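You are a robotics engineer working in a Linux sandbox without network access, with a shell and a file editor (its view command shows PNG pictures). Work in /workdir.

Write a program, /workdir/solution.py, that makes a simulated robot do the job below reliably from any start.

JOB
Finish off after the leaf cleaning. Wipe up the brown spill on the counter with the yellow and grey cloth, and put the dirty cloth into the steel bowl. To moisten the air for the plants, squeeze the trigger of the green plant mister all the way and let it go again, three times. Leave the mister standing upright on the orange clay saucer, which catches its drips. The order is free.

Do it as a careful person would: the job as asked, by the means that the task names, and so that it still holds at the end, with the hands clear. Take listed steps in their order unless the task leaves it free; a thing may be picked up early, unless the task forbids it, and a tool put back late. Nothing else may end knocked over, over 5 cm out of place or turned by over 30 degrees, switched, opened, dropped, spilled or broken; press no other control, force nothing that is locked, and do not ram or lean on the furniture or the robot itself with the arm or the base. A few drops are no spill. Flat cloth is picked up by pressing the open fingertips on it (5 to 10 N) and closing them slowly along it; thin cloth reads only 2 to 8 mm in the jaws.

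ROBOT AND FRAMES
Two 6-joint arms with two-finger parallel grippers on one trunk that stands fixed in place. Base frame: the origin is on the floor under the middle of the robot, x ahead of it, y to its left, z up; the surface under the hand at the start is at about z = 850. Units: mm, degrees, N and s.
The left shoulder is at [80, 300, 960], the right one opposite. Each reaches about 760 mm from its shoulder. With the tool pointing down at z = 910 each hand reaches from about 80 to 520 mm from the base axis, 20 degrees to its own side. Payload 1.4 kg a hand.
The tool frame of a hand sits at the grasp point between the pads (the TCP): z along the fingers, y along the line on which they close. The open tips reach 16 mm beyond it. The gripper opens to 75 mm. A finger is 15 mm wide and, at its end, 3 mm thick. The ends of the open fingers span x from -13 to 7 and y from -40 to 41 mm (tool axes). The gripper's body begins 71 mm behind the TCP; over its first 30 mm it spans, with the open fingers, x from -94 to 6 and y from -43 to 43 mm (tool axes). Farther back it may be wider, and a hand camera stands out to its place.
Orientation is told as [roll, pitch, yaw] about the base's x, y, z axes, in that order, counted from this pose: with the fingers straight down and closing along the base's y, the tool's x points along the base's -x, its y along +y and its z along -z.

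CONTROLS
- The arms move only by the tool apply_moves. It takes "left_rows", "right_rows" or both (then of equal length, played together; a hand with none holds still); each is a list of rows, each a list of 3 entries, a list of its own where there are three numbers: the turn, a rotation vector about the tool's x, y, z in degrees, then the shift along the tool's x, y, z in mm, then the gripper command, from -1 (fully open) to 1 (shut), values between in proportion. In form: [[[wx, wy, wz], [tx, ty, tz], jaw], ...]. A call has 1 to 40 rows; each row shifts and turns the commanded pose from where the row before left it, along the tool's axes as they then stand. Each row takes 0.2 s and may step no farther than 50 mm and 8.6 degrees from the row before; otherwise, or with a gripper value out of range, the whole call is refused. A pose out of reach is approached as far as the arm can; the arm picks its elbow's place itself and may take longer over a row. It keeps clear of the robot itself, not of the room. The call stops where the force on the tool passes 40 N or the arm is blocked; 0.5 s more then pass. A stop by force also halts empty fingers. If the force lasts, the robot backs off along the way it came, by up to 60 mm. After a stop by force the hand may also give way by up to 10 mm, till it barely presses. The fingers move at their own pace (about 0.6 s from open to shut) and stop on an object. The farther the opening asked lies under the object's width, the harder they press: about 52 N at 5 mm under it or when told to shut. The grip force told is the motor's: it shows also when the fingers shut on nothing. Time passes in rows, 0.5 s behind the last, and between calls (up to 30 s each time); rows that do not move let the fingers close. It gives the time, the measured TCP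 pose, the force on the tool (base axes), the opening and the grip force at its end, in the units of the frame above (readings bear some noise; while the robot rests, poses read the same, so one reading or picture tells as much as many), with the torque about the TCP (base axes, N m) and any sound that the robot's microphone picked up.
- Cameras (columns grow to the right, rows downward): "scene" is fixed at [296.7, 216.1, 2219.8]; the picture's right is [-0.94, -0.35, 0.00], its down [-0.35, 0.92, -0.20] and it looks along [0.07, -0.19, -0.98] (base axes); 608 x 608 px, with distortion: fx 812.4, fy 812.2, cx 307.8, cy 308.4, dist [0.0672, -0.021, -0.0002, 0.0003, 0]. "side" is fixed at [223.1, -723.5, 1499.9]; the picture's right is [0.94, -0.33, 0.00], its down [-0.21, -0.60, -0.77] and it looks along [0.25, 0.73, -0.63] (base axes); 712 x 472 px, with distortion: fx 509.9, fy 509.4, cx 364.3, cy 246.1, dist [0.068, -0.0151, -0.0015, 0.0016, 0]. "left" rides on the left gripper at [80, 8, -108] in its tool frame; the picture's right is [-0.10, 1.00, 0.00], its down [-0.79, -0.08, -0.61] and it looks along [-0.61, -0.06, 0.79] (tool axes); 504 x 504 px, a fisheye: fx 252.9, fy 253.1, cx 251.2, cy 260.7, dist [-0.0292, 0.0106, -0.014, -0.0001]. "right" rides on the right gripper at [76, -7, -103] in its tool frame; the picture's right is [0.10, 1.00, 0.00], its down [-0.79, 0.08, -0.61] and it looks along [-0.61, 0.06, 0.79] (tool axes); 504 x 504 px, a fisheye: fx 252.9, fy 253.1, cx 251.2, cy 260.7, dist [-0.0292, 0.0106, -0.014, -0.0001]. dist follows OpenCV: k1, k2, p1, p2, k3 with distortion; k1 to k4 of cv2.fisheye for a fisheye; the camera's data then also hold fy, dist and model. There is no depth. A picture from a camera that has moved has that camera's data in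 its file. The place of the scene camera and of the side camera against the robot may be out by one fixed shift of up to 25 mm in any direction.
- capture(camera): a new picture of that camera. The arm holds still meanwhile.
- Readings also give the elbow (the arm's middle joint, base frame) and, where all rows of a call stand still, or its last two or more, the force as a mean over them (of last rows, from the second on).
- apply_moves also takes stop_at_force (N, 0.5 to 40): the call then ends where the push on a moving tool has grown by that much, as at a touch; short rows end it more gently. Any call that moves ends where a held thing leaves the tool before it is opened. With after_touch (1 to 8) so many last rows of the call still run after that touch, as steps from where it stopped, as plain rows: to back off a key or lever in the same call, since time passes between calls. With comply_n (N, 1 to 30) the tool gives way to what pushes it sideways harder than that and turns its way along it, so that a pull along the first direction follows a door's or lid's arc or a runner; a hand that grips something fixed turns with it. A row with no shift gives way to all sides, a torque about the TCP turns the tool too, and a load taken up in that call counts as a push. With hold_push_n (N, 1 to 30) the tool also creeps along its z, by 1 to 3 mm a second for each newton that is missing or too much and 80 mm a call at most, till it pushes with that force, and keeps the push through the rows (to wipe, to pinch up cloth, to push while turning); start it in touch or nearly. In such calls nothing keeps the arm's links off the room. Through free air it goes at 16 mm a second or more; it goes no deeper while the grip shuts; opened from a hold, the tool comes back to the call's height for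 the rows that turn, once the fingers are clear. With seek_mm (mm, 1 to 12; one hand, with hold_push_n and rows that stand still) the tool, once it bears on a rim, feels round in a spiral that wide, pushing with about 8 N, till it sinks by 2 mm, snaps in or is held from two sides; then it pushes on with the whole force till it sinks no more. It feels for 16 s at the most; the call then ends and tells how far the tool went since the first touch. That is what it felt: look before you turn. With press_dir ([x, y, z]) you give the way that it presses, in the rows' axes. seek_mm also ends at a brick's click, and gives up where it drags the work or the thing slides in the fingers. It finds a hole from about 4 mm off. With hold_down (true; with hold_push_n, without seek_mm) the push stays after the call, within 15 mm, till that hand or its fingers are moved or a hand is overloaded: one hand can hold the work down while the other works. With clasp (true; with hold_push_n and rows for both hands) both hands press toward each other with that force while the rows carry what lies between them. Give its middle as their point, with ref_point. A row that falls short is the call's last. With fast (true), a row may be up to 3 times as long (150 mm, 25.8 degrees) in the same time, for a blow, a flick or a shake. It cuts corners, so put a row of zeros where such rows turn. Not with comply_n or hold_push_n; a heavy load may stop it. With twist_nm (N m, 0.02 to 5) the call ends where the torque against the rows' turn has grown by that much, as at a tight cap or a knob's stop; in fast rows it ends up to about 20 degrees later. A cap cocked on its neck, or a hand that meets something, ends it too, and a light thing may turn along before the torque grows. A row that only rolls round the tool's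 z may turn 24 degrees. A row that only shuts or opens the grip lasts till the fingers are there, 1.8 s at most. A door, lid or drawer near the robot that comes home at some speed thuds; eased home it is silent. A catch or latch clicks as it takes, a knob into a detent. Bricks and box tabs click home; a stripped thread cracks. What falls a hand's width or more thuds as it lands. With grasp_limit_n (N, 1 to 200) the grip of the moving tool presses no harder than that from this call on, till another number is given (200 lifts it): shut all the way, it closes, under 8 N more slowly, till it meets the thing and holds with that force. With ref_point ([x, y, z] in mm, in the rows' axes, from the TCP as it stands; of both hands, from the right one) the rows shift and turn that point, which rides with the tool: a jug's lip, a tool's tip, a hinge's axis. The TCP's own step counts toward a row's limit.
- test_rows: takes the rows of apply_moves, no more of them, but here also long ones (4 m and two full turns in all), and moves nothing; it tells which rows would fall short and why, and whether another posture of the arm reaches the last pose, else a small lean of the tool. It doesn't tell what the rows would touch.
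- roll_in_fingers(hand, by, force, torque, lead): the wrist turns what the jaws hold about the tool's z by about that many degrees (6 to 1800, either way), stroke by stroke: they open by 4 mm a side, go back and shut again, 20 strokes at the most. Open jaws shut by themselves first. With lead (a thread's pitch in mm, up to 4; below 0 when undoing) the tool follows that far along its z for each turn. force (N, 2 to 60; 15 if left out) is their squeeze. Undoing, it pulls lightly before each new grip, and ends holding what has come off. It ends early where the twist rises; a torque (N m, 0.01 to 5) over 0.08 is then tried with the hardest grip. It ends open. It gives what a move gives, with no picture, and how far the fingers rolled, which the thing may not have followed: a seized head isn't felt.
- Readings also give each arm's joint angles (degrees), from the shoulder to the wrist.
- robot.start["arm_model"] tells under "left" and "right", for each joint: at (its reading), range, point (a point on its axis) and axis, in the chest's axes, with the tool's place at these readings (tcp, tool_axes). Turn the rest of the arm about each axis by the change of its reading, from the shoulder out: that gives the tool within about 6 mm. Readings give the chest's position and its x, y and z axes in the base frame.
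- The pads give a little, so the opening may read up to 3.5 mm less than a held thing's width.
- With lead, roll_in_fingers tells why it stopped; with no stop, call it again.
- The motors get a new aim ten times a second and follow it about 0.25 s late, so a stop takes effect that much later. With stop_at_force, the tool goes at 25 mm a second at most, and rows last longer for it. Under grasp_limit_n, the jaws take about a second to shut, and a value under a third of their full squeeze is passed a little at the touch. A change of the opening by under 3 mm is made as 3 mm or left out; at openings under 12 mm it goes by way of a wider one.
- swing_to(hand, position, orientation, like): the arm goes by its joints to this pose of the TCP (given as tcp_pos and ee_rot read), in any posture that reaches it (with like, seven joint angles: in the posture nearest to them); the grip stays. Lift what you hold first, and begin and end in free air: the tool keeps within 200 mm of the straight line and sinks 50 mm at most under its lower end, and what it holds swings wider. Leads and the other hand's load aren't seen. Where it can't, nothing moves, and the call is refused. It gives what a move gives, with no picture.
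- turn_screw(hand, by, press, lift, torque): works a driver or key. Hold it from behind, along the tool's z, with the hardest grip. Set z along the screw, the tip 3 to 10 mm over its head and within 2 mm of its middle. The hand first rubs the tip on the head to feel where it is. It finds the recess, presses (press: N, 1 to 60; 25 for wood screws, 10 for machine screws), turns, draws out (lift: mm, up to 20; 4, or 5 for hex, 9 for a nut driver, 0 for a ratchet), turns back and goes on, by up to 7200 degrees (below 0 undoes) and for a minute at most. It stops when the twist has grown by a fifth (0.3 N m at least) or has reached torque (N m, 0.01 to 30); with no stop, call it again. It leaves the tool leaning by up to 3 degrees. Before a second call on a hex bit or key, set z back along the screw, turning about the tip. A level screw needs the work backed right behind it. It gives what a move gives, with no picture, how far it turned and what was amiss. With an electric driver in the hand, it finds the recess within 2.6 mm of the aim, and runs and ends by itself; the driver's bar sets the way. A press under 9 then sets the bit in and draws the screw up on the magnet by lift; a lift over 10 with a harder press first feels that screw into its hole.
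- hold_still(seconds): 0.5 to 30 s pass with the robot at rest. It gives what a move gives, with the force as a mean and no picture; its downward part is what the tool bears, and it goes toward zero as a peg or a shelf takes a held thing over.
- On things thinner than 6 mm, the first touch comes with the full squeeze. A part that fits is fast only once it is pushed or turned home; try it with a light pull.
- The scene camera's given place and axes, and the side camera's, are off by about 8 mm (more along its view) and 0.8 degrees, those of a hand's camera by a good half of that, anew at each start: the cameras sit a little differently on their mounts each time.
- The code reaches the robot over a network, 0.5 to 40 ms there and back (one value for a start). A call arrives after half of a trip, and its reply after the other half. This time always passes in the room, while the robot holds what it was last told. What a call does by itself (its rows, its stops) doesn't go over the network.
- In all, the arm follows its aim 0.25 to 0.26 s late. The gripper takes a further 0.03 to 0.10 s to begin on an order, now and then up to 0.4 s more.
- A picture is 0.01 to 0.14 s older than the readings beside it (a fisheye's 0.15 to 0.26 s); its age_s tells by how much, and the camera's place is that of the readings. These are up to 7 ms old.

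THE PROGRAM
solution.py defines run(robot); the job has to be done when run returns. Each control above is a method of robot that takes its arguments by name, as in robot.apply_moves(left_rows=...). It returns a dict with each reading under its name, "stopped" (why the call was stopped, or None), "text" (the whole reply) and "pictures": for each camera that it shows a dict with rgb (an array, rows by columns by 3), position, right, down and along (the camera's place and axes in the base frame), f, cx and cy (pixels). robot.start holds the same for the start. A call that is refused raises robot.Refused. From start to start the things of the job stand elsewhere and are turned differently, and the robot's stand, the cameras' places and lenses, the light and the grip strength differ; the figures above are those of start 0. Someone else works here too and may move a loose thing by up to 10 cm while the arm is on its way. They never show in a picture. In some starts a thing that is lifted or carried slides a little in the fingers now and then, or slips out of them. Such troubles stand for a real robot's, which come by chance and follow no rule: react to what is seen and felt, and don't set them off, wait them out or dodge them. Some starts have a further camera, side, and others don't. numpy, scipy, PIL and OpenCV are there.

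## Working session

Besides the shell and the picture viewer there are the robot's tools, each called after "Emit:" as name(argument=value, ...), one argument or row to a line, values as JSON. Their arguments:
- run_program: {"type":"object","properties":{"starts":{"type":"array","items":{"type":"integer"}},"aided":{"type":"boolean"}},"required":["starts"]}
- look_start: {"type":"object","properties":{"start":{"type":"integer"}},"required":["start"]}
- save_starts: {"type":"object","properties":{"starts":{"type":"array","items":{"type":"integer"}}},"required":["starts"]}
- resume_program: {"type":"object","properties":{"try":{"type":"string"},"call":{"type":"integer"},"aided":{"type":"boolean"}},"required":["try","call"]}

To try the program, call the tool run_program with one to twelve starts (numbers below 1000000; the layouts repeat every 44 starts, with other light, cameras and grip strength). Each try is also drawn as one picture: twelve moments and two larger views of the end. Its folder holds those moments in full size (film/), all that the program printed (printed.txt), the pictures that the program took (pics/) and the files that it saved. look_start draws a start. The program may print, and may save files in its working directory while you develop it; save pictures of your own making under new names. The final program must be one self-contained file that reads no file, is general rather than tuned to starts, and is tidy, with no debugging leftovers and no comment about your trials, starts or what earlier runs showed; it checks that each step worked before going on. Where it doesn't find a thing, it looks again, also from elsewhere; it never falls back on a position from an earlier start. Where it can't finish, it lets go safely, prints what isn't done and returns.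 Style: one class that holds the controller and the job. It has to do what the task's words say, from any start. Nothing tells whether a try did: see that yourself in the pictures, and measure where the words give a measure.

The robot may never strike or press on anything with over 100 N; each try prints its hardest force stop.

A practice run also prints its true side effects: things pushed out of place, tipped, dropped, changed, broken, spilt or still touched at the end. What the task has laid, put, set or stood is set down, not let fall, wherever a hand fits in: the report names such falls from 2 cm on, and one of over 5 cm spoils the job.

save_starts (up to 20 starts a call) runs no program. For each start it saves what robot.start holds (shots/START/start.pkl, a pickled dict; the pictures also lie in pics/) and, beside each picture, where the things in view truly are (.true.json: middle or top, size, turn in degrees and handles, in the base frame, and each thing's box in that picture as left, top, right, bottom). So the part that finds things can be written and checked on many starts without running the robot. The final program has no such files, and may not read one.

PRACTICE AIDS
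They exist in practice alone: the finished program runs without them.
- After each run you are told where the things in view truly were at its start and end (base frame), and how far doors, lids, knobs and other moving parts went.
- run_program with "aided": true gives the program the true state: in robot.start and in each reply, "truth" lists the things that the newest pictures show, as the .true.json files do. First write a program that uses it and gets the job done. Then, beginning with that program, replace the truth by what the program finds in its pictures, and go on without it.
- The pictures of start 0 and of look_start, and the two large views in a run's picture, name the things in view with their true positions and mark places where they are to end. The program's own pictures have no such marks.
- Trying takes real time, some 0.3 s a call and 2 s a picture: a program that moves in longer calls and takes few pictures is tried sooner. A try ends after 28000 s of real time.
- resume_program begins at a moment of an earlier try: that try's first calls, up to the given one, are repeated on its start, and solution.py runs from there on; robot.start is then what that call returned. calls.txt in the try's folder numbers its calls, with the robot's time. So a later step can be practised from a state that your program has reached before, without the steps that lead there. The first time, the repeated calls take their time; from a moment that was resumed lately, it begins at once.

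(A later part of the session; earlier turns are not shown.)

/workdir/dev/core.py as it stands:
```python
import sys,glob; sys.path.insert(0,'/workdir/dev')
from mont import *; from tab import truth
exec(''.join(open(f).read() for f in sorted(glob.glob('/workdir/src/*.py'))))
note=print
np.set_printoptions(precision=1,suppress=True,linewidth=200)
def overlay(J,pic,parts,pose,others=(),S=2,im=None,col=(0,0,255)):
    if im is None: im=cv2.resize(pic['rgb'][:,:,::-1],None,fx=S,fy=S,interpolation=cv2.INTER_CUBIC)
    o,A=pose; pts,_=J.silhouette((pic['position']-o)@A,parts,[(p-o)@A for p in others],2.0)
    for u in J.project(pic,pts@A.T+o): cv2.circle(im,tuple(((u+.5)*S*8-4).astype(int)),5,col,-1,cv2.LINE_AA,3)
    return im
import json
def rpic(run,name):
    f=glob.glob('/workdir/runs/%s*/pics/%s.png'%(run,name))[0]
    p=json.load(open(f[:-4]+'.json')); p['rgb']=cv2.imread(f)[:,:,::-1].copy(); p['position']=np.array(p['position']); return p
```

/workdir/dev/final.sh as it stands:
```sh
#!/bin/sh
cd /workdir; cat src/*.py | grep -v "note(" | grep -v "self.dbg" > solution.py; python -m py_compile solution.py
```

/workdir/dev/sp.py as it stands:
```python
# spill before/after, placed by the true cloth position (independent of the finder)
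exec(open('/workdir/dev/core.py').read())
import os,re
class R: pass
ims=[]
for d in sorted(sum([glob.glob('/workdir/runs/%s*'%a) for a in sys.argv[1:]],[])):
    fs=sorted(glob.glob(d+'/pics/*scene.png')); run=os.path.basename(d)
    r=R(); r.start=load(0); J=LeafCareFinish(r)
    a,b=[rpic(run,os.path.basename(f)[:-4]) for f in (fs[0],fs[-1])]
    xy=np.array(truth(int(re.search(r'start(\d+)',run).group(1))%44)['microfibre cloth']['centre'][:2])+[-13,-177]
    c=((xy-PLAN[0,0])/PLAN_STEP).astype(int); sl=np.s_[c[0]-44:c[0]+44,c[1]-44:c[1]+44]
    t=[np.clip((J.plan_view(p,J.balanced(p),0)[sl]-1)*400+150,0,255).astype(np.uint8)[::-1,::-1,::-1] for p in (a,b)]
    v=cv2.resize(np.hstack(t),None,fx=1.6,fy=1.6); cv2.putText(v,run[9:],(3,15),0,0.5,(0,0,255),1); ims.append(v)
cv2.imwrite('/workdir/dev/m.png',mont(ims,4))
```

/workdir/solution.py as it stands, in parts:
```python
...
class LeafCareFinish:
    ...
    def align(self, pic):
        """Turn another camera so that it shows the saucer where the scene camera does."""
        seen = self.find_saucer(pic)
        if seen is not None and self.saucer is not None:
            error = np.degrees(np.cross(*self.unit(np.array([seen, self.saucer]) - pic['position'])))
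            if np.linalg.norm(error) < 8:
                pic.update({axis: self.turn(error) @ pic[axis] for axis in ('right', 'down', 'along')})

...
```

View /workdir/dev/m.png

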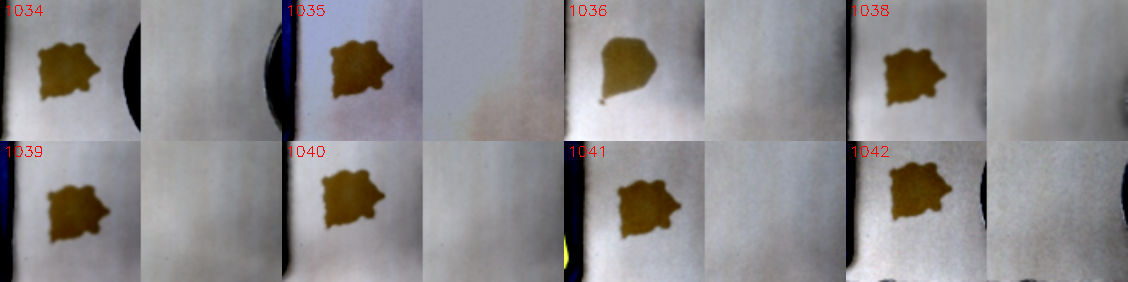

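Emit:
run_program(
  starts=[1035,3023,3024,3026,3027,3028,3030,3031],
  aided=true,
)

```text
start 1035: the program ran to its end; ended at 222 s after 174 calls; force stops 0; side effects: none; picture: runs/064_start1035/film.png
truly, at the start (base frame, mm): microfibre cloth middle [457.0, 140.0, 856.0], its own corners [[582.0, 62.0, 853.0], [598.0, 129.0, 858.0], [346.0, 79.0, 859.0], [323.0, 67.0, 854.0]], 57% lying open; steel mixing bowl middle [487.0, -277.0, 912.0], turned -178.0 degrees; trigger of the mister middle [660.0, 29.0, 1030.0], turned to -0.0 degrees (shut 0.0, open 20.0); plant mister middle [660.0, -10.0, 931.0], turned -90.0 degrees; plant saucer middle [739.0, -268.0, 864.0], turned -117.0 degrees; mid-height leaf at the front of the middle plant middle [543.0, 401.0, 1011.0], turned to 0.0 degrees (shut 0.0, open 55.0); low leaf at the front right of the left plant middle [380.0, 559.0, 952.0], turned to 0.5 degrees (shut 0.0, open 55.0); dark leaf of the left plant middle [501.0, 513.0, 1040.0], turned to 0.8 degrees (shut 0.0, open 55.0); largest low leaf at the front of the middle plant middle [560.0, 436.0, 988.0], turned to 0.0 degrees (shut 0.0, open 55.0); wilted leaf middle [608.0, 370.0, 975.0], turned -90.0 degrees; mid-height leaf at the front right of the left pla middle [439.0, 581.0, 1027.0], turned to 0.0 degrees (shut 0.0, open 55.0); high leaf at the front of the middle plant middle [569.0, 471.0, 1029.0], turned to 0.1 degrees (shut 0.0, open 55.0); stalk of the mid-height leaf at the front of the m middle [595.0, 429.0, 1003.0], turned to 0.1 degrees (shut 0.0, open -45.0); second largest low leaf at the front of the middle middle [578.0, 463.0, 982.0], turned to -0.0 degrees (shut 0.0, open 55.0); mid-height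 leaf at the front right of the middle p middle [624.0, 360.0, 1004.0], turned to 0.3 degrees (shut 0.0, open 55.0); stalk of the largest low leaf at the front of the  middle [602.0, 438.0, 979.0], turned to 0.0 degrees (shut 0.0, open -45.0)
truly, at the end (base frame, mm): microfibre cloth middle [461.0, -265.0, 886.0], its own corners [[470.0, -309.0, 857.0], [452.0, -272.0, 861.0], [424.0, -223.0, 888.0], [412.0, -240.0, 888.0]], 18% lying open; steel mixing bowl middle [487.0, -277.0, 912.0], turned -178.0 degrees; trigger of the mister middle [755.0, -232.0, 1038.0], turned to -0.0 degrees (shut 0.0, open 20.0); plant mister middle [730.0, -263.0, 939.0], turned -129.0 degrees; plant saucer middle [739.0, -268.0, 864.0], turned -117.0 degrees; low leaf at the front right of the left plant middle [380.0, 559.0, 952.0], turned to 0.5 degrees (shut 0.0, open 55.0); dark leaf of the left plant middle [501.0, 513.0, 1040.0], turned to 0.8 degrees (shut 0.0, open 55.0); mid-height leaf at the front of the middle plant middle [543.0, 401.0, 1011.0], turned to 0.0 degrees (shut 0.0, open 55.0); mid-height leaf at the front right of the left pla middle [439.0, 581.0, 1027.0], turned to 0.0 degrees (shut 0.0, open 55.0); largest low leaf at the front of the middle plant middle [560.0, 436.0, 988.0], turned to 0.0 degrees (shut 0.0, open 55.0); smaller high leaf at the front of the left plant middle [386.0, 633.0, 1077.0], turned to 0.1 degrees (shut 0.0, open 55.0); high leaf at the front of the middle plant middle [569.0, 471.0, 1029.0], turned to 0.1 degrees (shut 0.0, open 55.0); second largest low leaf at the front of the middle middle [578.0, 463.0, 982.0], turned to -0.0 degrees (shut 0.0, open 55.0); wilted leaf middle [608.0, 370.0, 975.0], turned -90.0 degrees; stalk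 of the mid-height leaf at the front of the m middle [595.0, 429.0, 1003.0], turned to 0.1 degrees (shut 0.0, open -45.0); stalk of the low leaf at the front right of the le middle [472.0, 614.0, 985.0], turned to 0.2 degrees (shut 0.0, open -45.0)
truly, parts that move: trigger of the mister turns from 0 (shut) to 20 (open) degrees: -0 at the start, -0 to 20 on the way, -0 at the end; mid-height leaf at the front of the middle plant turns from 0 (shut) to 55 (open) degrees: 0 at the start, 0 to 0 on the way, 0 at the end; low leaf at the front right of the left plant turns from 0 (shut) to 55 (open) degrees: 0.5 at the start, 0.5 to 0.5 on the way, 0.5 at the end; dark leaf of the left plant turns from 0 (shut) to 55 (open) degrees: 0.8 at the start, 0.8 to 0.8 on the way, 0.8 at the end; largest low leaf at the front of the middle plant turns from 0 (shut) to 55 (open) degrees: 0 at the start, 0 to 0 on the way, 0 at the end; mid-height leaf at the front right of the left pla turns from 0 (shut) to 55 (open) degrees: 0 at the start, 0 to 0 on the way, 0 at the end; high leaf at the front of the middle plant turns from 0 (shut) to 55 (open) degrees: 0.1 at the start, 0.1 to 0.1 on the way, 0.1 at the end; stalk of the mid-height leaf at the front of the m turns from 0 (shut) to -45 (open) degrees: 0.1 at the start, 0.1 to 0.1 on the way, 0.1 at the end
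calls 174 t 221.2 cpu 23 clicks 3 stops [] reach [] heard []

start 3023: the program ran to its end; ended at 249 s after 168 calls; force stops 0; side effects: none; picture: runs/064_start3023/film.png
truly, at the start (base frame, mm): microfibre cloth middle [457.0, 90.0, 856.0], its own corners [[582.0, 12.0, 853.0], [598.0, 79.0, 858.0], [346.0, 29.0, 859.0], [323.0, 17.0, 854.0]], 57% lying open; steel mixing bowl middle [450.0, -320.0, 912.0], turned -90.0 degrees; trigger of the mister middle [660.0, -21.0, 1030.0], turned to -0.0 degrees (shut 0.0, open 20.0); plant mister middle [660.0, -60.0, 931.0], turned -90.0 degrees; plant saucer middle [832.0, -219.0, 864.0], turned -114.0 degrees; low leaf at the front right of the left plant middle [380.0, 509.0, 952.0], turned to 0.5 degrees (shut 0.0, open 55.0); mid-height leaf at the front of the middle plant middle [543.0, 351.0, 1011.0], turned to 0.0 degrees (shut 0.0, open 55.0); dark leaf of the left plant middle [501.0, 463.0, 1040.0], turned to 0.8 degrees (shut 0.0, open 55.0); mid-height leaf at the front right of the left pla middle [439.0, 531.0, 1027.0], turned to 0.0 degrees (shut 0.0, open 55.0); largest low leaf at the front of the middle plant middle [560.0, 386.0, 988.0], turned to 0.0 degrees (shut 0.0, open 55.0); high leaf at the front of the middle plant middle [569.0, 421.0, 1029.0], turned to 0.1 degrees (shut 0.0, open 55.0); wilted leaf middle [608.0, 320.0, 975.0], turned -90.0 degrees; smaller high leaf at the front of the left plant middle [386.0, 583.0, 1077.0], turned to 0.1 degrees (shut 0.0, open 55.0); second largest low leaf at the front of the middle middle [578.0, 413.0, 982.0], turned to -0.0 degrees (shut 0.0, open 55.0); stalk of the mid-height leaf at the front of the m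 middle [595.0, 379.0, 1003.0], turned to 0.1 degrees (shut 0.0, open -45.0); stalk of the largest low leaf at the front of the  middle [602.0, 388.0, 979.0], turned to 0.0 degrees (shut 0.0, open -45.0)
truly, at the end (base frame, mm): microfibre cloth middle [439.0, -315.0, 885.0], its own corners [[418.0, -367.0, 861.0], [398.0, -351.0, 870.0], [389.0, -265.0, 886.0], [392.0, -316.0, 863.0]], 19% lying open; steel mixing bowl middle [450.0, -320.0, 912.0], turned -90.0 degrees; trigger of the mister middle [820.0, -181.0, 1038.0], turned to -0.0 degrees (shut 0.0, open 20.0); plant mister middle [818.0, -220.0, 939.0], turned -93.0 degrees; plant saucer middle [832.0, -219.0, 864.0], turned -114.0 degrees; low leaf at the front right of the left plant middle [380.0, 509.0, 952.0], turned to 0.5 degrees (shut 0.0, open 55.0); dark leaf of the left plant middle [501.0, 463.0, 1040.0], turned to 0.8 degrees (shut 0.0, open 55.0); mid-height leaf at the front right of the left pla middle [439.0, 531.0, 1027.0], turned to 0.0 degrees (shut 0.0, open 55.0); smaller high leaf at the front of the left plant middle [386.0, 583.0, 1077.0], turned to 0.1 degrees (shut 0.0, open 55.0); mid-height leaf at the front of the middle plant middle [543.0, 351.0, 1011.0], turned to 0.0 degrees (shut 0.0, open 55.0); high leaf at the front of the middle plant middle [569.0, 421.0, 1029.0], turned to 0.1 degrees (shut 0.0, open 55.0); larger high leaf at the front of the left plant middle [472.0, 588.0, 1076.0], turned to 0.3 degrees (shut 0.0, open 55.0); stalk of the low leaf at the front right of the le middle [472.0, 564.0, 985.0], turned to 0.2 degrees (shut 0.0, open -45.0); stalk of the smaller high leaf at the front of the middle [476.0, 593.0, 1037.0], turned to 0.1 degrees (shut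 0.0, open -45.0); stalk of the mid-height leaf at the front right of middle [501.0, 568.0, 1014.0], turned to 0.1 degrees (shut 0.0, open -45.0); second largest low leaf at the front of the middle middle [578.0, 413.0, 982.0], turned to -0.0 degrees (shut 0.0, open 55.0)
truly, parts that move: trigger of the mister turns from 0 (shut) to 20 (open) degrees: -0 at the start, -0 to 20 on the way, -0 at the end; low leaf at the front right of the left plant turns from 0 (shut) to 55 (open) degrees: 0.5 at the start, 0.5 to 0.5 on the way, 0.5 at the end; mid-height leaf at the front of the middle plant turns from 0 (shut) to 55 (open) degrees: 0 at the start, 0 to 0 on the way, 0 at the end; dark leaf of the left plant turns from 0 (shut) to 55 (open) degrees: 0.8 at the start, 0.8 to 0.8 on the way, 0.8 at the end; mid-height leaf at the front right of the left pla turns from 0 (shut) to 55 (open) degrees: 0 at the start, 0 to 0 on the way, 0 at the end; largest low leaf at the front of the middle plant turns from 0 (shut) to 55 (open) degrees: 0 at the start, 0 to 0 on the way, 0 at the end; high leaf at the front of the middle plant turns from 0 (shut) to 55 (open) degrees: 0.1 at the start, 0.1 to 0.1 on the way, 0.1 at the end; smaller high leaf at the front of the left plant turns from 0 (shut) to 55 (open) degrees: 0.1 at the start, 0.1 to 0.1 on the way, 0.1 at the end
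calls 168 t 248.2 cpu 25 clicks 3 stops [] reach [] heard []

start 3024: the program ran to its end; ended at 215 s after 151 calls; force stops 0; side effects: none; picture: runs/064_start3024/film.png
truly, at the start (base frame, mm): microfibre cloth middle [457.0, 190.0, 856.0], its own corners [[582.0, 112.0, 853.0], [598.0, 179.0, 858.0], [346.0, 129.0, 859.0], [323.0, 117.0, 854.0]], 57% lying open; steel mixing bowl middle [418.0, -215.0, 912.0], turned -94.0 degrees; trigger of the mister middle [660.0, 79.0, 1030.0], turned to -0.0 degrees (shut 0.0, open 20.0); plant mister middle [660.0, 40.0, 931.0], turned -90.0 degrees; plant saucer middle [748.0, -248.0, 864.0], turned -10.0 degrees; mid-height leaf at the front of the middle plant middle [543.0, 451.0, 1011.0], turned to 0.0 degrees (shut 0.0, open 55.0); wilted leaf middle [608.0, 420.0, 975.0], turned -90.0 degrees; largest low leaf at the front of the middle plant middle [560.0, 486.0, 988.0], turned to 0.0 degrees (shut 0.0, open 55.0); mid-height leaf at the front right of the middle p middle [624.0, 410.0, 1004.0], turned to 0.3 degrees (shut 0.0, open 55.0); long leaf of the back plant middle [630.0, 280.0, 1054.0], turned to 0.4 degrees (shut 0.0, open 55.0); stalk of the mid-height leaf at the front of the m middle [595.0, 479.0, 1003.0], turned to 0.1 degrees (shut 0.0, open -45.0); stalk of the largest low leaf at the front of the  middle [602.0, 488.0, 979.0], turned to 0.0 degrees (shut 0.0, open -45.0); second largest low leaf at the front of the middle middle [578.0, 513.0, 982.0], turned to -0.0 degrees (shut 0.0, open 55.0); smallest low leaf at the front of the middle plant middle [621.0, 470.0, 984.0], turned to 0.0 degrees (shut 0.0, open 55.0); stalk of the mid-height leaf at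 the front right of middle [635.0, 451.0, 989.0], turned to 0.0 degrees (shut 0.0, open -45.0); stalk of the smallest low leaf at the front of the middle [631.0, 478.0, 973.0], turned to -0.0 degrees (shut 0.0, open 45.0)
truly, at the end (base frame, mm): microfibre cloth middle [402.0, -223.0, 885.0], its own corners [[386.0, -260.0, 858.0], [412.0, -226.0, 856.0], [331.0, -190.0, 902.0], [335.0, -192.0, 892.0]], 19% lying open; steel mixing bowl middle [418.0, -215.0, 912.0], turned -94.0 degrees; trigger of the mister middle [747.0, -209.0, 1038.0], turned to -0.0 degrees (shut 0.0, open 20.0); plant mister middle [750.0, -248.0, 939.0], turned -86.0 degrees; plant saucer middle [748.0, -248.0, 864.0], turned -10.0 degrees; mid-height leaf at the front of the middle plant middle [543.0, 451.0, 1011.0], turned to 0.0 degrees (shut 0.0, open 55.0); dark leaf of the left plant middle [501.0, 563.0, 1040.0], turned to 0.8 degrees (shut 0.0, open 55.0); low leaf at the front right of the left plant middle [380.0, 609.0, 952.0], turned to 0.5 degrees (shut 0.0, open 55.0); wilted leaf middle [608.0, 420.0, 975.0], turned -90.0 degrees; mid-height leaf at the front right of the left pla middle [439.0, 631.0, 1027.0], turned to 0.0 degrees (shut 0.0, open 55.0); high leaf at the front of the middle plant middle [569.0, 521.0, 1029.0], turned to 0.1 degrees (shut 0.0, open 55.0); stalk of the mid-height leaf at the front of the m middle [595.0, 479.0, 1003.0], turned to 0.1 degrees (shut 0.0, open -45.0); mid-height leaf at the front right of the middle p middle [624.0, 410.0, 1004.0], turned to 0.3 degrees (shut 0.0, open 55.0); long leaf of the back plant middle [630.0, 280.0, 1054.0], turned to 0.4 degrees (shut 0.0, open 55.0); smaller high leaf at the front of the left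 plant middle [386.0, 683.0, 1077.0], turned to 0.1 degrees (shut 0.0, open 55.0); stalk of the largest low leaf at the front of the  middle [602.0, 488.0, 979.0], turned to 0.0 degrees (shut 0.0, open -45.0)
truly, parts that move: trigger of the mister turns from 0 (shut) to 20 (open) degrees: -0 at the start, -0 to 20 on the way, -0 at the end; mid-height leaf at the front of the middle plant turns from 0 (shut) to 55 (open) degrees: 0 at the start, 0 to 0 on the way, 0 at the end; largest low leaf at the front of the middle plant turns from 0 (shut) to 55 (open) degrees: 0 at the start, 0 to 0 on the way, 0 at the end; mid-height leaf at the front right of the middle p turns from 0 (shut) to 55 (open) degrees: 0.3 at the start, 0.3 to 0.3 on the way, 0.3 at the end; long leaf of the back plant turns from 0 (shut) to 55 (open) degrees: 0.4 at the start, 0.4 to 0.4 on the way, 0.4 at the end; stalk of the mid-height leaf at the front of the m turns from 0 (shut) to -45 (open) degrees: 0.1 at the start, 0.1 to 0.1 on the way, 0.1 at the end; stalk of the largest low leaf at the front of the  turns from 0 (shut) to -45 (open) degrees: 0 at the start, 0 to 0 on the way, 0 at the end; second largest low leaf at the front of the middle turns from 0 (shut) to 55 (open) degrees: -0 at the start, -0 to -0 on the way, -0 at the end
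calls 151 t 214.6 cpu 22 clicks 3 stops [] reach [] heard []

start 3026: the program ran to its end; ended at 208 s after 151 calls; force stops 0; side effects: none; picture: runs/064_start3026/film.png
truly, at the start (base frame, mm): microfibre cloth middle [457.0, 240.0, 856.0], its own corners [[582.0, 162.0, 853.0], [598.0, 229.0, 858.0], [346.0, 179.0, 859.0], [323.0, 167.0, 854.0]], 57% lying open; steel mixing bowl middle [501.0, -170.0, 912.0], turned 89.0 degrees; trigger of the mister middle [660.0, 129.0, 1030.0], turned to -0.0 degrees (shut 0.0, open 20.0); plant mister middle [660.0, 90.0, 931.0], turned -90.0 degrees; plant saucer middle [788.0, -55.0, 864.0], turned 169.0 degrees; wilted leaf middle [608.0, 470.0, 975.0], turned -90.0 degrees; mid-height leaf at the front of the middle plant middle [543.0, 501.0, 1011.0], turned to 0.0 degrees (shut 0.0, open 55.0); long leaf of the back plant middle [630.0, 330.0, 1054.0], turned to 0.4 degrees (shut 0.0, open 55.0); mid-height leaf at the front right of the middle p middle [624.0, 460.0, 1004.0], turned to 0.3 degrees (shut 0.0, open 55.0); largest low leaf at the front of the middle plant middle [560.0, 536.0, 988.0], turned to 0.0 degrees (shut 0.0, open 55.0); front sheet of newspaper middle [665.0, -523.0, 791.0], its own corners [[590.0, -375.0, 775.0], [562.0, -653.0, 771.0], [743.0, -671.0, 798.0], [771.0, -393.0, 801.0]], 100% lying open; stalk of the mid-height leaf at the front of the m middle [595.0, 529.0, 1003.0], turned to 0.1 degrees (shut 0.0, open -45.0); low leaf at the front right of the back plant middle [720.0, 258.0, 923.0], turned to 0.0 degrees (shut 0.0, open 55.0); stalk of the mid-height leaf at the front right of middle [635.0, 501.0, 989.0], turned to 0.0 degrees (shut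 0.0, open -45.0); stalk of the largest low leaf at the front of the  middle [602.0, 538.0, 979.0], turned to 0.0 degrees (shut 0.0, open -45.0); smallest low leaf at the front of the middle plant middle [621.0, 520.0, 984.0], turned to 0.0 degrees (shut 0.0, open 55.0)
truly, at the end (base frame, mm): microfibre cloth middle [476.0, -180.0, 889.0], its own corners [[486.0, -223.0, 860.0], [475.0, -190.0, 858.0], [415.0, -134.0, 904.0], [445.0, -148.0, 863.0]], 17% lying open; steel mixing bowl middle [501.0, -170.0, 912.0], turned 89.0 degrees; trigger of the mister middle [775.0, -20.0, 1038.0], turned to -0.0 degrees (shut 0.0, open 20.0); plant mister middle [774.0, -59.0, 939.0], turned -91.0 degrees; plant saucer middle [788.0, -55.0, 864.0], turned 169.0 degrees; mid-height leaf at the front of the middle plant middle [543.0, 501.0, 1011.0], turned to 0.0 degrees (shut 0.0, open 55.0); dark leaf of the left plant middle [501.0, 613.0, 1040.0], turned to 0.8 degrees (shut 0.0, open 55.0); wilted leaf middle [608.0, 470.0, 975.0], turned -90.0 degrees; long leaf of the back plant middle [630.0, 330.0, 1054.0], turned to 0.4 degrees (shut 0.0, open 55.0); low leaf at the front right of the left plant middle [380.0, 659.0, 952.0], turned to 0.5 degrees (shut 0.0, open 55.0); high leaf at the front of the middle plant middle [569.0, 571.0, 1029.0], turned to 0.1 degrees (shut 0.0, open 55.0); mid-height leaf at the front right of the middle p middle [624.0, 460.0, 1004.0], turned to 0.3 degrees (shut 0.0, open 55.0); stalk of the mid-height leaf at the front of the m middle [595.0, 529.0, 1003.0], turned to 0.1 degrees (shut 0.0, open -45.0); mid-height leaf at the front right of the left pla middle [439.0, 681.0, 1027.0], turned to 0.0 degrees (shut 0.0, open 55.0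); high leaf at the front right of the middle plant middle [635.0, 505.0, 1031.0], turned to 0.0 degrees (shut 0.0, open 55.0); stalk of the high leaf at the front of the middle  middle [609.0, 554.0, 1004.0], turned to 0.0 degrees (shut 0.0, open -45.0)
truly, parts that move: trigger of the mister turns from 0 (shut) to 20 (open) degrees: -0 at the start, -0 to 20 on the way, -0 at the end; mid-height leaf at the front of the middle plant turns from 0 (shut) to 55 (open) degrees: 0 at the start, 0 to 0 on the way, 0 at the end; long leaf of the back plant turns from 0 (shut) to 55 (open) degrees: 0.4 at the start, 0.4 to 0.4 on the way, 0.4 at the end; mid-height leaf at the front right of the middle p turns from 0 (shut) to 55 (open) degrees: 0.3 at the start, 0.3 to 0.3 on the way, 0.3 at the end; largest low leaf at the front of the middle plant turns from 0 (shut) to 55 (open) degrees: 0 at the start, 0 to 0 on the way, 0 at the end; stalk of the mid-height leaf at the front of the m turns from 0 (shut) to -45 (open) degrees: 0.1 at the start, 0.1 to 0.1 on the way, 0.1 at the end; low leaf at the front right of the back plant turns from 0 (shut) to 55 (open) degrees: 0 at the start, 0 to 0 on the way, 0 at the end; stalk of the mid-height leaf at the front right of turns from 0 (shut) to -45 (open) degrees: 0 at the start, 0 to 0 on the way, 0 at the end
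calls 151 t 207.8 cpu 23 clicks 3 stops [] reach [] heard []

start 3027: the program ran to its end; ended at 261 s after 195 calls; force stops 0; side effects: none; picture: runs/064_start3027/film.png
truly, at the start (base frame, mm): microfibre cloth middle [507.0, 240.0, 856.0], its own corners [[632.0, 162.0, 853.0], [648.0, 229.0, 858.0], [396.0, 179.0, 859.0], [373.0, 167.0, 854.0]], 57% lying open; steel mixing bowl middle [511.0, -161.0, 912.0], turned -179.0 degrees; trigger of the mister middle [710.0, 129.0, 1030.0], turned to -0.0 degrees (shut 0.0, open 20.0); plant mister middle [710.0, 90.0, 931.0], turned -90.0 degrees; plant saucer middle [783.0, -198.0, 864.0], turned 22.0 degrees; mid-height leaf at the front of the middle plant middle [593.0, 501.0, 1011.0], turned to 0.0 degrees (shut 0.0, open 55.0); wilted leaf middle [658.0, 470.0, 975.0], turned -90.0 degrees; long leaf of the back plant middle [680.0, 330.0, 1054.0], turned to 0.4 degrees (shut 0.0, open 55.0); largest low leaf at the front of the middle plant middle [610.0, 536.0, 988.0], turned to 0.0 degrees (shut 0.0, open 55.0); mid-height leaf at the front right of the middle p middle [674.0, 460.0, 1004.0], turned to 0.3 degrees (shut 0.0, open 55.0); stalk of the mid-height leaf at the front of the m middle [645.0, 529.0, 1003.0], turned to 0.1 degrees (shut 0.0, open -45.0); stalk of the largest low leaf at the front of the  middle [652.0, 538.0, 979.0], turned to 0.0 degrees (shut 0.0, open -45.0); second largest low leaf at the front of the middle middle [628.0, 563.0, 982.0], turned to -0.0 degrees (shut 0.0, open 55.0); smallest low leaf at the front of the middle plant middle [671.0, 520.0, 984.0], turned to 0.0 degrees (shut 0.0, open 55.0); stalk of the mid-height leaf at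 the front right of middle [685.0, 501.0, 989.0], turned to 0.0 degrees (shut 0.0, open -45.0); low leaf at the front right of the left plant middle [430.0, 659.0, 952.0], turned to 0.5 degrees (shut 0.0, open 55.0)
truly, at the end (base frame, mm): microfibre cloth middle [489.0, -160.0, 889.0], its own corners [[488.0, -169.0, 857.0], [492.0, -221.0, 870.0], [428.0, -169.0, 894.0], [467.0, -152.0, 857.0]], 19% lying open; steel mixing bowl middle [511.0, -161.0, 912.0], turned -179.0 degrees; trigger of the mister middle [759.0, -164.0, 1038.0], turned to -0.0 degrees (shut 0.0, open 20.0); plant mister middle [774.0, -200.0, 939.0], turned -67.0 degrees; plant saucer middle [783.0, -198.0, 864.0], turned 22.0 degrees; mid-height leaf at the front of the middle plant middle [593.0, 501.0, 1011.0], turned to 0.0 degrees (shut 0.0, open 55.0); low leaf at the front right of the left plant middle [430.0, 659.0, 952.0], turned to 0.5 degrees (shut 0.0, open 55.0); dark leaf of the left plant middle [551.0, 613.0, 1040.0], turned to 0.8 degrees (shut 0.0, open 55.0); wilted leaf middle [658.0, 470.0, 975.0], turned -90.0 degrees; mid-height leaf at the front right of the left pla middle [489.0, 681.0, 1027.0], turned to 0.0 degrees (shut 0.0, open 55.0); long leaf of the back plant middle [680.0, 330.0, 1054.0], turned to 0.4 degrees (shut 0.0, open 55.0); high leaf at the front of the middle plant middle [619.0, 571.0, 1029.0], turned to 0.1 degrees (shut 0.0, open 55.0); stalk of the mid-height leaf at the front of the m middle [645.0, 529.0, 1003.0], turned to 0.1 degrees (shut 0.0, open -45.0); mid-height leaf at the front right of the middle p middle [674.0, 460.0, 1004.0], turned to 0.3 degrees (shut 0.0, open 55.0); smaller high leaf at the front of the left plant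 middle [436.0, 733.0, 1077.0], turned to 0.1 degrees (shut 0.0, open 55.0); high leaf at the front right of the middle plant middle [685.0, 505.0, 1031.0], turned to 0.0 degrees (shut 0.0, open 55.0)
truly, parts that move: trigger of the mister turns from 0 (shut) to 20 (open) degrees: -0 at the start, -0 to 20 on the way, -0 at the end; mid-height leaf at the front of the middle plant turns from 0 (shut) to 55 (open) degrees: 0 at the start, 0 to 0 on the way, 0 at the end; long leaf of the back plant turns from 0 (shut) to 55 (open) degrees: 0.4 at the start, 0.4 to 0.4 on the way, 0.4 at the end; largest low leaf at the front of the middle plant turns from 0 (shut) to 55 (open) degrees: 0 at the start, 0 to 0 on the way, 0 at the end; mid-height leaf at the front right of the middle p turns from 0 (shut) to 55 (open) degrees: 0.3 at the start, 0.3 to 0.3 on the way, 0.3 at the end; stalk of the mid-height leaf at the front of the m turns from 0 (shut) to -45 (open) degrees: 0.1 at the start, 0.1 to 0.1 on the way, 0.1 at the end; stalk of the largest low leaf at the front of the  turns from 0 (shut) to -45 (open) degrees: 0 at the start, 0 to 0 on the way, 0 at the end; second largest low leaf at the front of the middle turns from 0 (shut) to 55 (open) degrees: -0 at the start, -0 to -0 on the way, -0 at the end
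calls 195 t 260.3 cpu 31 clicks 3 stops [] reach [] heard []

start 3028: the program ran to its end; ended at 210 s after 160 calls; force stops 0; side effects: none; picture: runs/064_start3028/film.png
truly, at the start (base frame, mm): microfibre cloth middle [457.0, 240.0, 856.0], its own corners [[582.0, 162.0, 853.0], [598.0, 229.0, 858.0], [346.0, 179.0, 859.0], [323.0, 167.0, 854.0]], 57% lying open; steel mixing bowl middle [509.0, -156.0, 912.0], turned 5.0 degrees; trigger of the mister middle [660.0, 129.0, 1030.0], turned to -0.0 degrees (shut 0.0, open 20.0); plant mister middle [660.0, 90.0, 931.0], turned -90.0 degrees; plant saucer middle [793.0, -109.0, 864.0], turned -9.0 degrees; wilted leaf middle [608.0, 470.0, 975.0], turned -90.0 degrees; mid-height leaf at the front of the middle plant middle [543.0, 501.0, 1011.0], turned to 0.0 degrees (shut 0.0, open 55.0); long leaf of the back plant middle [630.0, 330.0, 1054.0], turned to 0.4 degrees (shut 0.0, open 55.0); mid-height leaf at the front right of the middle p middle [624.0, 460.0, 1004.0], turned to 0.3 degrees (shut 0.0, open 55.0); largest low leaf at the front of the middle plant middle [560.0, 536.0, 988.0], turned to 0.0 degrees (shut 0.0, open 55.0); stalk of the mid-height leaf at the front of the m middle [595.0, 529.0, 1003.0], turned to 0.1 degrees (shut 0.0, open -45.0); stalk of the mid-height leaf at the front right of middle [635.0, 501.0, 989.0], turned to 0.0 degrees (shut 0.0, open -45.0); stalk of the largest low leaf at the front of the  middle [602.0, 538.0, 979.0], turned to 0.0 degrees (shut 0.0, open -45.0); low leaf at the front right of the back plant middle [720.0, 258.0, 923.0], turned to 0.0 degrees (shut 0.0, open 55.0); smallest low leaf at the front of the middle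 plant middle [621.0, 520.0, 984.0], turned to 0.0 degrees (shut 0.0, open 55.0); larger mid-height leaf at the front left of the ba middle [672.0, 420.0, 1028.0], turned to 0.1 degrees (shut 0.0, open 55.0)
truly, at the end (base frame, mm): microfibre cloth middle [533.0, -146.0, 885.0], its own corners [[535.0, -178.0, 857.0], [539.0, -149.0, 867.0], [478.0, -185.0, 864.0], [455.0, -150.0, 858.0]], 18% lying open; steel mixing bowl middle [509.0, -156.0, 912.0], turned 5.0 degrees; trigger of the mister middle [773.0, -86.0, 1038.0], turned to -0.0 degrees (shut 0.0, open 20.0); plant mister middle [789.0, -121.0, 939.0], turned -65.0 degrees; plant saucer middle [793.0, -109.0, 864.0], turned -9.0 degrees; mid-height leaf at the front of the middle plant middle [543.0, 501.0, 1011.0], turned to 0.0 degrees (shut 0.0, open 55.0); dark leaf of the left plant middle [501.0, 613.0, 1040.0], turned to 0.8 degrees (shut 0.0, open 55.0); largest low leaf at the front of the middle plant middle [560.0, 536.0, 988.0], turned to 0.0 degrees (shut 0.0, open 55.0); wilted leaf middle [608.0, 470.0, 975.0], turned -90.0 degrees; long leaf of the back plant middle [630.0, 330.0, 1054.0], turned to 0.4 degrees (shut 0.0, open 55.0); low leaf at the front right of the left plant middle [380.0, 659.0, 952.0], turned to 0.5 degrees (shut 0.0, open 55.0); high leaf at the front of the middle plant middle [569.0, 571.0, 1029.0], turned to 0.1 degrees (shut 0.0, open 55.0); mid-height leaf at the front right of the middle p middle [624.0, 460.0, 1004.0], turned to 0.3 degrees (shut 0.0, open 55.0); stalk of the mid-height leaf at the front of the m middle [595.0, 529.0, 1003.0], turned to 0.1 degrees (shut 0.0, open -45.0); mid-height leaf at the front right of the left pla middle [439.0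, 681.0, 1027.0], turned to 0.0 degrees (shut 0.0, open 55.0); second largest low leaf at the front of the middle middle [578.0, 563.0, 982.0], turned to -0.0 degrees (shut 0.0, open 55.0)
truly, parts that move: trigger of the mister turns from 0 (shut) to 20 (open) degrees: -0 at the start, -0 to 20 on the way, -0 at the end; mid-height leaf at the front of the middle plant turns from 0 (shut) to 55 (open) degrees: 0 at the start, 0 to 0 on the way, 0 at the end; long leaf of the back plant turns from 0 (shut) to 55 (open) degrees: 0.4 at the start, 0.4 to 0.4 on the way, 0.4 at the end; mid-height leaf at the front right of the middle p turns from 0 (shut) to 55 (open) degrees: 0.3 at the start, 0.3 to 0.3 on the way, 0.3 at the end; largest low leaf at the front of the middle plant turns from 0 (shut) to 55 (open) degrees: 0 at the start, 0 to 0 on the way, 0 at the end; stalk of the mid-height leaf at the front of the m turns from 0 (shut) to -45 (open) degrees: 0.1 at the start, 0.1 to 0.1 on the way, 0.1 at the end; stalk of the mid-height leaf at the front right of turns from 0 (shut) to -45 (open) degrees: 0 at the start, 0 to 0 on the way, 0 at the end; stalk of the largest low leaf at the front of the  turns from 0 (shut) to -45 (open) degrees: 0 at the start, 0 to 0 on the way, 0 at the end
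calls 160 t 209.3 cpu 26 clicks 3 stops [] reach [] heard []

start 3030: the program ran to its end; ended at 233 s after 173 calls; force stops 0; side effects: none; picture: runs/064_start3030/film.png
truly, at the start (base frame, mm): microfibre cloth middle [457.0, 90.0, 856.0], its own corners [[582.0, 12.0, 853.0], [598.0, 79.0, 858.0], [346.0, 29.0, 859.0], [323.0, 17.0, 854.0]], 57% lying open; steel mixing bowl middle [546.0, -319.0, 912.0], turned 88.0 degrees; trigger of the mister middle [660.0, -21.0, 1030.0], turned to -0.0 degrees (shut 0.0, open 20.0); plant mister middle [660.0, -60.0, 931.0], turned -90.0 degrees; plant saucer middle [826.0, -244.0, 864.0], turned -62.0 degrees; mid-height leaf at the front of the middle plant middle [543.0, 351.0, 1011.0], turned to 0.0 degrees (shut 0.0, open 55.0); largest low leaf at the front of the middle plant middle [560.0, 386.0, 988.0], turned to 0.0 degrees (shut 0.0, open 55.0); wilted leaf middle [608.0, 320.0, 975.0], turned -90.0 degrees; low leaf at the front right of the left plant middle [380.0, 509.0, 952.0], turned to 0.5 degrees (shut 0.0, open 55.0); second largest low leaf at the front of the middle middle [578.0, 413.0, 982.0], turned to -0.0 degrees (shut 0.0, open 55.0); stalk of the largest low leaf at the front of the  middle [602.0, 388.0, 979.0], turned to 0.0 degrees (shut 0.0, open -45.0); stalk of the mid-height leaf at the front of the m middle [595.0, 379.0, 1003.0], turned to 0.1 degrees (shut 0.0, open -45.0); dark leaf of the left plant middle [501.0, 463.0, 1040.0], turned to 0.8 degrees (shut 0.0, open 55.0); stalk of the second largest low leaf at the front  middle [611.0, 401.0, 977.0], turned to -0.0 degrees (shut 0.0, open -45.0); smallest low leaf at the front of the middle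 plant middle [621.0, 370.0, 984.0], turned to 0.0 degrees (shut 0.0, open 55.0); high leaf at the front of the middle plant middle [569.0, 421.0, 1029.0], turned to 0.1 degrees (shut 0.0, open 55.0)
truly, at the end (base frame, mm): microfibre cloth middle [566.0, -220.0, 885.0], its own corners [[510.0, -206.0, 857.0], [529.0, -253.0, 857.0], [509.0, -165.0, 884.0], [518.0, -196.0, 856.0]], 17% lying open; steel mixing bowl middle [540.0, -228.0, 912.0], turned 88.0 degrees; trigger of the mister middle [791.0, -215.0, 1038.0], turned to -0.0 degrees (shut 0.0, open 20.0); plant mister middle [812.0, -248.0, 939.0], turned -57.0 degrees; plant saucer middle [826.0, -244.0, 864.0], turned -61.0 degrees; dark leaf of the left plant middle [501.0, 463.0, 1040.0], turned to 0.8 degrees (shut 0.0, open 55.0); mid-height leaf at the front of the middle plant middle [543.0, 351.0, 1011.0], turned to 0.0 degrees (shut 0.0, open 55.0); largest low leaf at the front of the middle plant middle [560.0, 386.0, 988.0], turned to 0.0 degrees (shut 0.0, open 55.0); high leaf at the front of the middle plant middle [569.0, 421.0, 1029.0], turned to 0.1 degrees (shut 0.0, open 55.0); second largest low leaf at the front of the middle middle [578.0, 413.0, 982.0], turned to -0.0 degrees (shut 0.0, open 55.0); stalk of the mid-height leaf at the front of the m middle [595.0, 379.0, 1003.0], turned to 0.1 degrees (shut 0.0, open -45.0); wilted leaf middle [608.0, 320.0, 975.0], turned -90.0 degrees; stalk of the high leaf at the front of the middle  middle [609.0, 404.0, 1004.0], turned to 0.0 degrees (shut 0.0, open -45.0); stalk of the largest low leaf at the front of the  middle [602.0, 388.0, 979.0], turned to 0.0 degrees (shut 0.0, open -45.0); high leaf at the front left of the middle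 plant middle [622.0, 410.0, 1027.0], turned to 0.0 degrees (shut 0.0, open 55.0); stalk of the second largest low leaf at the front  middle [611.0, 401.0, 977.0], turned to -0.0 degrees (shut 0.0, open -45.0)
truly, parts that move: trigger of the mister turns from 0 (shut) to 20 (open) degrees: -0 at the start, -0 to 20 on the way, -0 at the end; mid-height leaf at the front of the middle plant turns from 0 (shut) to 55 (open) degrees: 0 at the start, 0 to 0 on the way, 0 at the end; largest low leaf at the front of the middle plant turns from 0 (shut) to 55 (open) degrees: 0 at the start, 0 to 0 on the way, 0 at the end; low leaf at the front right of the left plant turns from 0 (shut) to 55 (open) degrees: 0.5 at the start, 0.5 to 0.5 on the way, 0.5 at the end; second largest low leaf at the front of the middle turns from 0 (shut) to 55 (open) degrees: -0 at the start, -0 to -0 on the way, -0 at the end; stalk of the largest low leaf at the front of the  turns from 0 (shut) to -45 (open) degrees: 0 at the start, 0 to 0 on the way, 0 at the end; stalk of the mid-height leaf at the front of the m turns from 0 (shut) to -45 (open) degrees: 0.1 at the start, 0.1 to 0.1 on the way, 0.1 at the end; dark leaf of the left plant turns from 0 (shut) to 55 (open) degrees: 0.8 at the start, 0.8 to 0.8 on the way, 0.8 at the end
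calls 173 t 232.9 cpu 33 clicks 3 stops [(120, 'stopped in row 10 (left hand):')] reach [] heard []

start 3031: the program ran to its end; ended at 214 s after 152 calls; force stops 0; side effects: none; picture: runs/064_start3031/film.png
truly, at the start (base frame, mm): microfibre cloth middle [457.0, 190.0, 856.0], its own corners [[582.0, 112.0, 853.0], [598.0, 179.0, 858.0], [346.0, 129.0, 859.0], [323.0, 117.0, 854.0]], 57% lying open; steel mixing bowl middle [450.0, -220.0, 912.0], turned -90.0 degrees; trigger of the mister middle [660.0, 79.0, 1030.0], turned to -0.0 degrees (shut 0.0, open 20.0); plant mister middle [660.0, 40.0, 931.0], turned -90.0 degrees; plant saucer middle [821.0, -206.0, 864.0], turned 57.0 degrees; mid-height leaf at the front of the middle plant middle [543.0, 451.0, 1011.0], turned to 0.0 degrees (shut 0.0, open 55.0); wilted leaf middle [608.0, 420.0, 975.0], turned -90.0 degrees; long leaf of the back plant middle [630.0, 280.0, 1054.0], turned to 0.4 degrees (shut 0.0, open 55.0); dark leaf of the left plant middle [501.0, 563.0, 1040.0], turned to 0.8 degrees (shut 0.0, open 55.0); low leaf at the front right of the left plant middle [380.0, 609.0, 952.0], turned to 0.5 degrees (shut 0.0, open 55.0); mid-height leaf at the front right of the middle p middle [624.0, 410.0, 1004.0], turned to 0.3 degrees (shut 0.0, open 55.0); stalk of the mid-height leaf at the front of the m middle [595.0, 479.0, 1003.0], turned to 0.1 degrees (shut 0.0, open -45.0); high leaf at the front of the middle plant middle [569.0, 521.0, 1029.0], turned to 0.1 degrees (shut 0.0, open 55.0); second largest low leaf at the front of the middle middle [578.0, 513.0, 982.0], turned to -0.0 degrees (shut 0.0, open 55.0); stalk of the largest low leaf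 at the front of the  middle [602.0, 488.0, 979.0], turned to 0.0 degrees (shut 0.0, open -45.0); mid-height leaf at the front right of the left pla middle [439.0, 631.0, 1027.0], turned to 0.0 degrees (shut 0.0, open 55.0)
truly, at the end (base frame, mm): microfibre cloth middle [432.0, -225.0, 889.0], its own corners [[412.0, -274.0, 869.0], [430.0, -219.0, 857.0], [364.0, -229.0, 897.0], [383.0, -210.0, 872.0]], 15% lying open; steel mixing bowl middle [450.0, -220.0, 912.0], turned -90.0 degrees; trigger of the mister middle [798.0, -170.0, 1038.0], turned to -0.0 degrees (shut 0.0, open 20.0); plant mister middle [804.0, -208.0, 939.0], turned -81.0 degrees; plant saucer middle [821.0, -206.0, 864.0], turned 57.0 degrees; mid-height leaf at the front of the middle plant middle [543.0, 451.0, 1011.0], turned to 0.0 degrees (shut 0.0, open 55.0); dark leaf of the left plant middle [501.0, 563.0, 1040.0], turned to 0.8 degrees (shut 0.0, open 55.0); low leaf at the front right of the left plant middle [380.0, 609.0, 952.0], turned to 0.5 degrees (shut 0.0, open 55.0); mid-height leaf at the front right of the left pla middle [439.0, 631.0, 1027.0], turned to 0.0 degrees (shut 0.0, open 55.0); high leaf at the front of the middle plant middle [569.0, 521.0, 1029.0], turned to 0.1 degrees (shut 0.0, open 55.0); wilted leaf middle [608.0, 420.0, 975.0], turned -90.0 degrees; stalk of the mid-height leaf at the front of the m middle [595.0, 479.0, 1003.0], turned to 0.1 degrees (shut 0.0, open -45.0); second largest low leaf at the front of the middle middle [578.0, 513.0, 982.0], turned to -0.0 degrees (shut 0.0, open 55.0); smaller high leaf at the front of the left plant middle [386.0, 683.0, 1077.0], turned to 0.1 degrees (shut 0.0, open 55.0); mid-height leaf at the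 front right of the middle p middle [624.0, 410.0, 1004.0], turned to 0.3 degrees (shut 0.0, open 55.0); stalk of the largest low leaf at the front of the  middle [602.0, 488.0, 979.0], turned to 0.0 degrees (shut 0.0, open -45.0)
truly, parts that move: trigger of the mister turns from 0 (shut) to 20 (open) degrees: -0 at the start, -0 to 20 on the way, -0 at the end; mid-height leaf at the front of the middle plant turns from 0 (shut) to 55 (open) degrees: 0 at the start, 0 to 0 on the way, 0 at the end; long leaf of the back plant turns from 0 (shut) to 55 (open) degrees: 0.4 at the start, 0.4 to 0.4 on the way, 0.4 at the end; dark leaf of the left plant turns from 0 (shut) to 55 (open) degrees: 0.8 at the start, 0.8 to 0.8 on the way, 0.8 at the end; low leaf at the front right of the left plant turns from 0 (shut) to 55 (open) degrees: 0.5 at the start, 0.5 to 0.5 on the way, 0.5 at the end; mid-height leaf at the front right of the middle p turns from 0 (shut) to 55 (open) degrees: 0.3 at the start, 0.3 to 0.3 on the way, 0.3 at the end; stalk of the mid-height leaf at the front of the m turns from 0 (shut) to -45 (open) degrees: 0.1 at the start, 0.1 to 0.1 on the way, 0.1 at the end; high leaf at the front of the middle plant turns from 0 (shut) to 55 (open) degrees: 0.1 at the start, 0.1 to 0.1 on the way, 0.1 at the end
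calls 152 t 213.1 cpu 23 clicks 3 stops [(105, 'stopped in row 10 (left hand):')] reach [] heard []
```

```bash
cd /workdir && grep -n -B4 -A6 "#120 stopped" runs/064_start3030/notes.txt | cut -c1-220; echo; grep -n -B4 -A6 "#105 stopped" runs/064_start3031/notes.txt | cut -c1-220; grep -n "shifts" runs/064_start3030/notes.txt | grep -v "\[[0-3]\. [0-3]\. " | head; python dev/sp.py 064_start
```

```text
88-   shifts [0. 0. 0.]
89-   shifts [1. 0. 0.]
90-   cloth by hand [ 6.1 -4.   0. ] 4702 26.187328693175125 35 -86.14649050252446
91-   pressed [-4.1  2.3 -1. ] [443.2  92.3 866.2] -7.0 29.185360152182163
92:   #120 stopped in row 10 (left hand): the held thing left the tool; the commanded pose is now the measured one ['stopped in row 10 (left hand): the held thing left the tool; the commanded pose is now the measured ']
93-   pressed [ 0.6  1.  -1.1] [443.2  92.3 866.2] -7.0 34.45746666351988
94-   pinched 9.5 [ 0.3 -0.7 -1.3]
95-#123 pinch_cloth left -> [443.2  92.3 866.2]/[103.2 110.4 -32.5]
96-#125 plan_wipe left -> (-10.0 35 -90 [418.7  26.2 870. ])
97-#127 plan_wipe left -> (-10.0 35 -90 [418.7  26.2 870. ])
98-#129 plan_wipe left -> (-10.0 35 -90 [418.7  26.2 870. ])

78-   shifts [1. 1. 0.]
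79-   shifts [0. 1. 0.]
80-   cloth by hand [-14.2  -8.3   0. ] 5483 26.040102938950305 35 -84.66113062246689
81-   pressed [-1.7  1.6 -0.2] [459.6 218.3 875.9] -7.0 23.994670111126304
82:   #105 stopped in row 10 (left hand): the held thing left the tool; the commanded pose is now the measured one ['stopped in row 10 (left hand): the held thing left the tool; the commanded pose is now the measured ']
83-   pressed [ 1.5 -1.  -0.3] [459.6 218.3 875.9] -7.0 25.166567694967053
84-   pinched 7.8 [ 1.5 -1.1 -0.2]
85-#108 pinch_cloth left -> [459.6 218.3 875.9]/[101.6 111.6 -32. ]
86-#110 plan_wipe left -> (30.0 35 -90 [455.  153.8 870. ])
87-#112 plan_wipe left -> (30.0 35 -90 [455.  153.8 870. ])
88-#114 plan_wipe left -> (30.0 35 -90 [455.  153.8 870. ])
39:   shifts [59.  0.  1.]
```

View /workdir/dev/m.png

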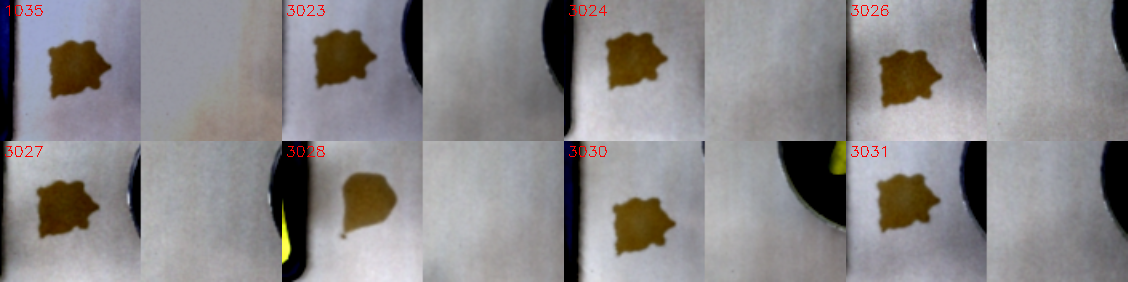

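```bash
cd /workdir && sh dev/final.sh && python dev/lint.py; awk 'length>120' solution.py; wc -l solution.py; md5sum solution.py; grep -n "#" solution.py | grep -v -- "-----" | cut -c1-170
```

```text
unused constants []
unused methods ['find_bowl', '__init__', 'find_mister', 'find_spill', 'find_leaves']
unknown attrs set() unread set()
1549 solution.py
23b171a1ed5d87979f114af655a2a1be  solution.py
13:# The things of the job (mm).
20:# The part of the counter that is searched, as a grid of x and y.
24:# Pictures.
28:# The arm and its hand (mm). A finger section is its z, its least x and its thickness.
41:# Where the way is free to choose, the arm stays this far short of straight (mm).
43:# A hand that trails its command by more than this (mm) counts as blocked if a step doesn't move it.
46:# Grips on the mister: where a point between the fingers' sloping upper edges comes to lie, toward the
47:# nozzle and over the foot (mm), and how far the fingers point upward to keep that edge off the head (degrees).
54:# The mister is carried this high; the loaded arm may sink by so much on its way, and by so much at a stop (mm).
56:# At arm's length the mister is stood short of the saucer's middle (mm), and foot first (degrees).
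60:# Handling the cloth: heights of the TCP over the counter (mm) and forces (N).
72:        # Places are kept as the scene camera gives them; offset takes a hand's readings into that frame,
73:        # and slant is the pitch and the roll by which they are off.
86:        # The held mister's pose in the tool frame.
374:            # In a very bright picture the head can't be much brighter than the counter.
737:            # A hand's picture is older than its readings, so the arm has to be at rest for a while.
970:        # The hand follows the trigger, so that the bottle stays where it stands. It also rises a little,
971:        # since fingers that sink below the trigger's knee tip the bottle.
1124:            # One steady move: an arm that trails this far counts as blocked if it pauses before the load comes free.
1541:        # The mister's steps come up again at the end, in case they failed or no longer hold.
```

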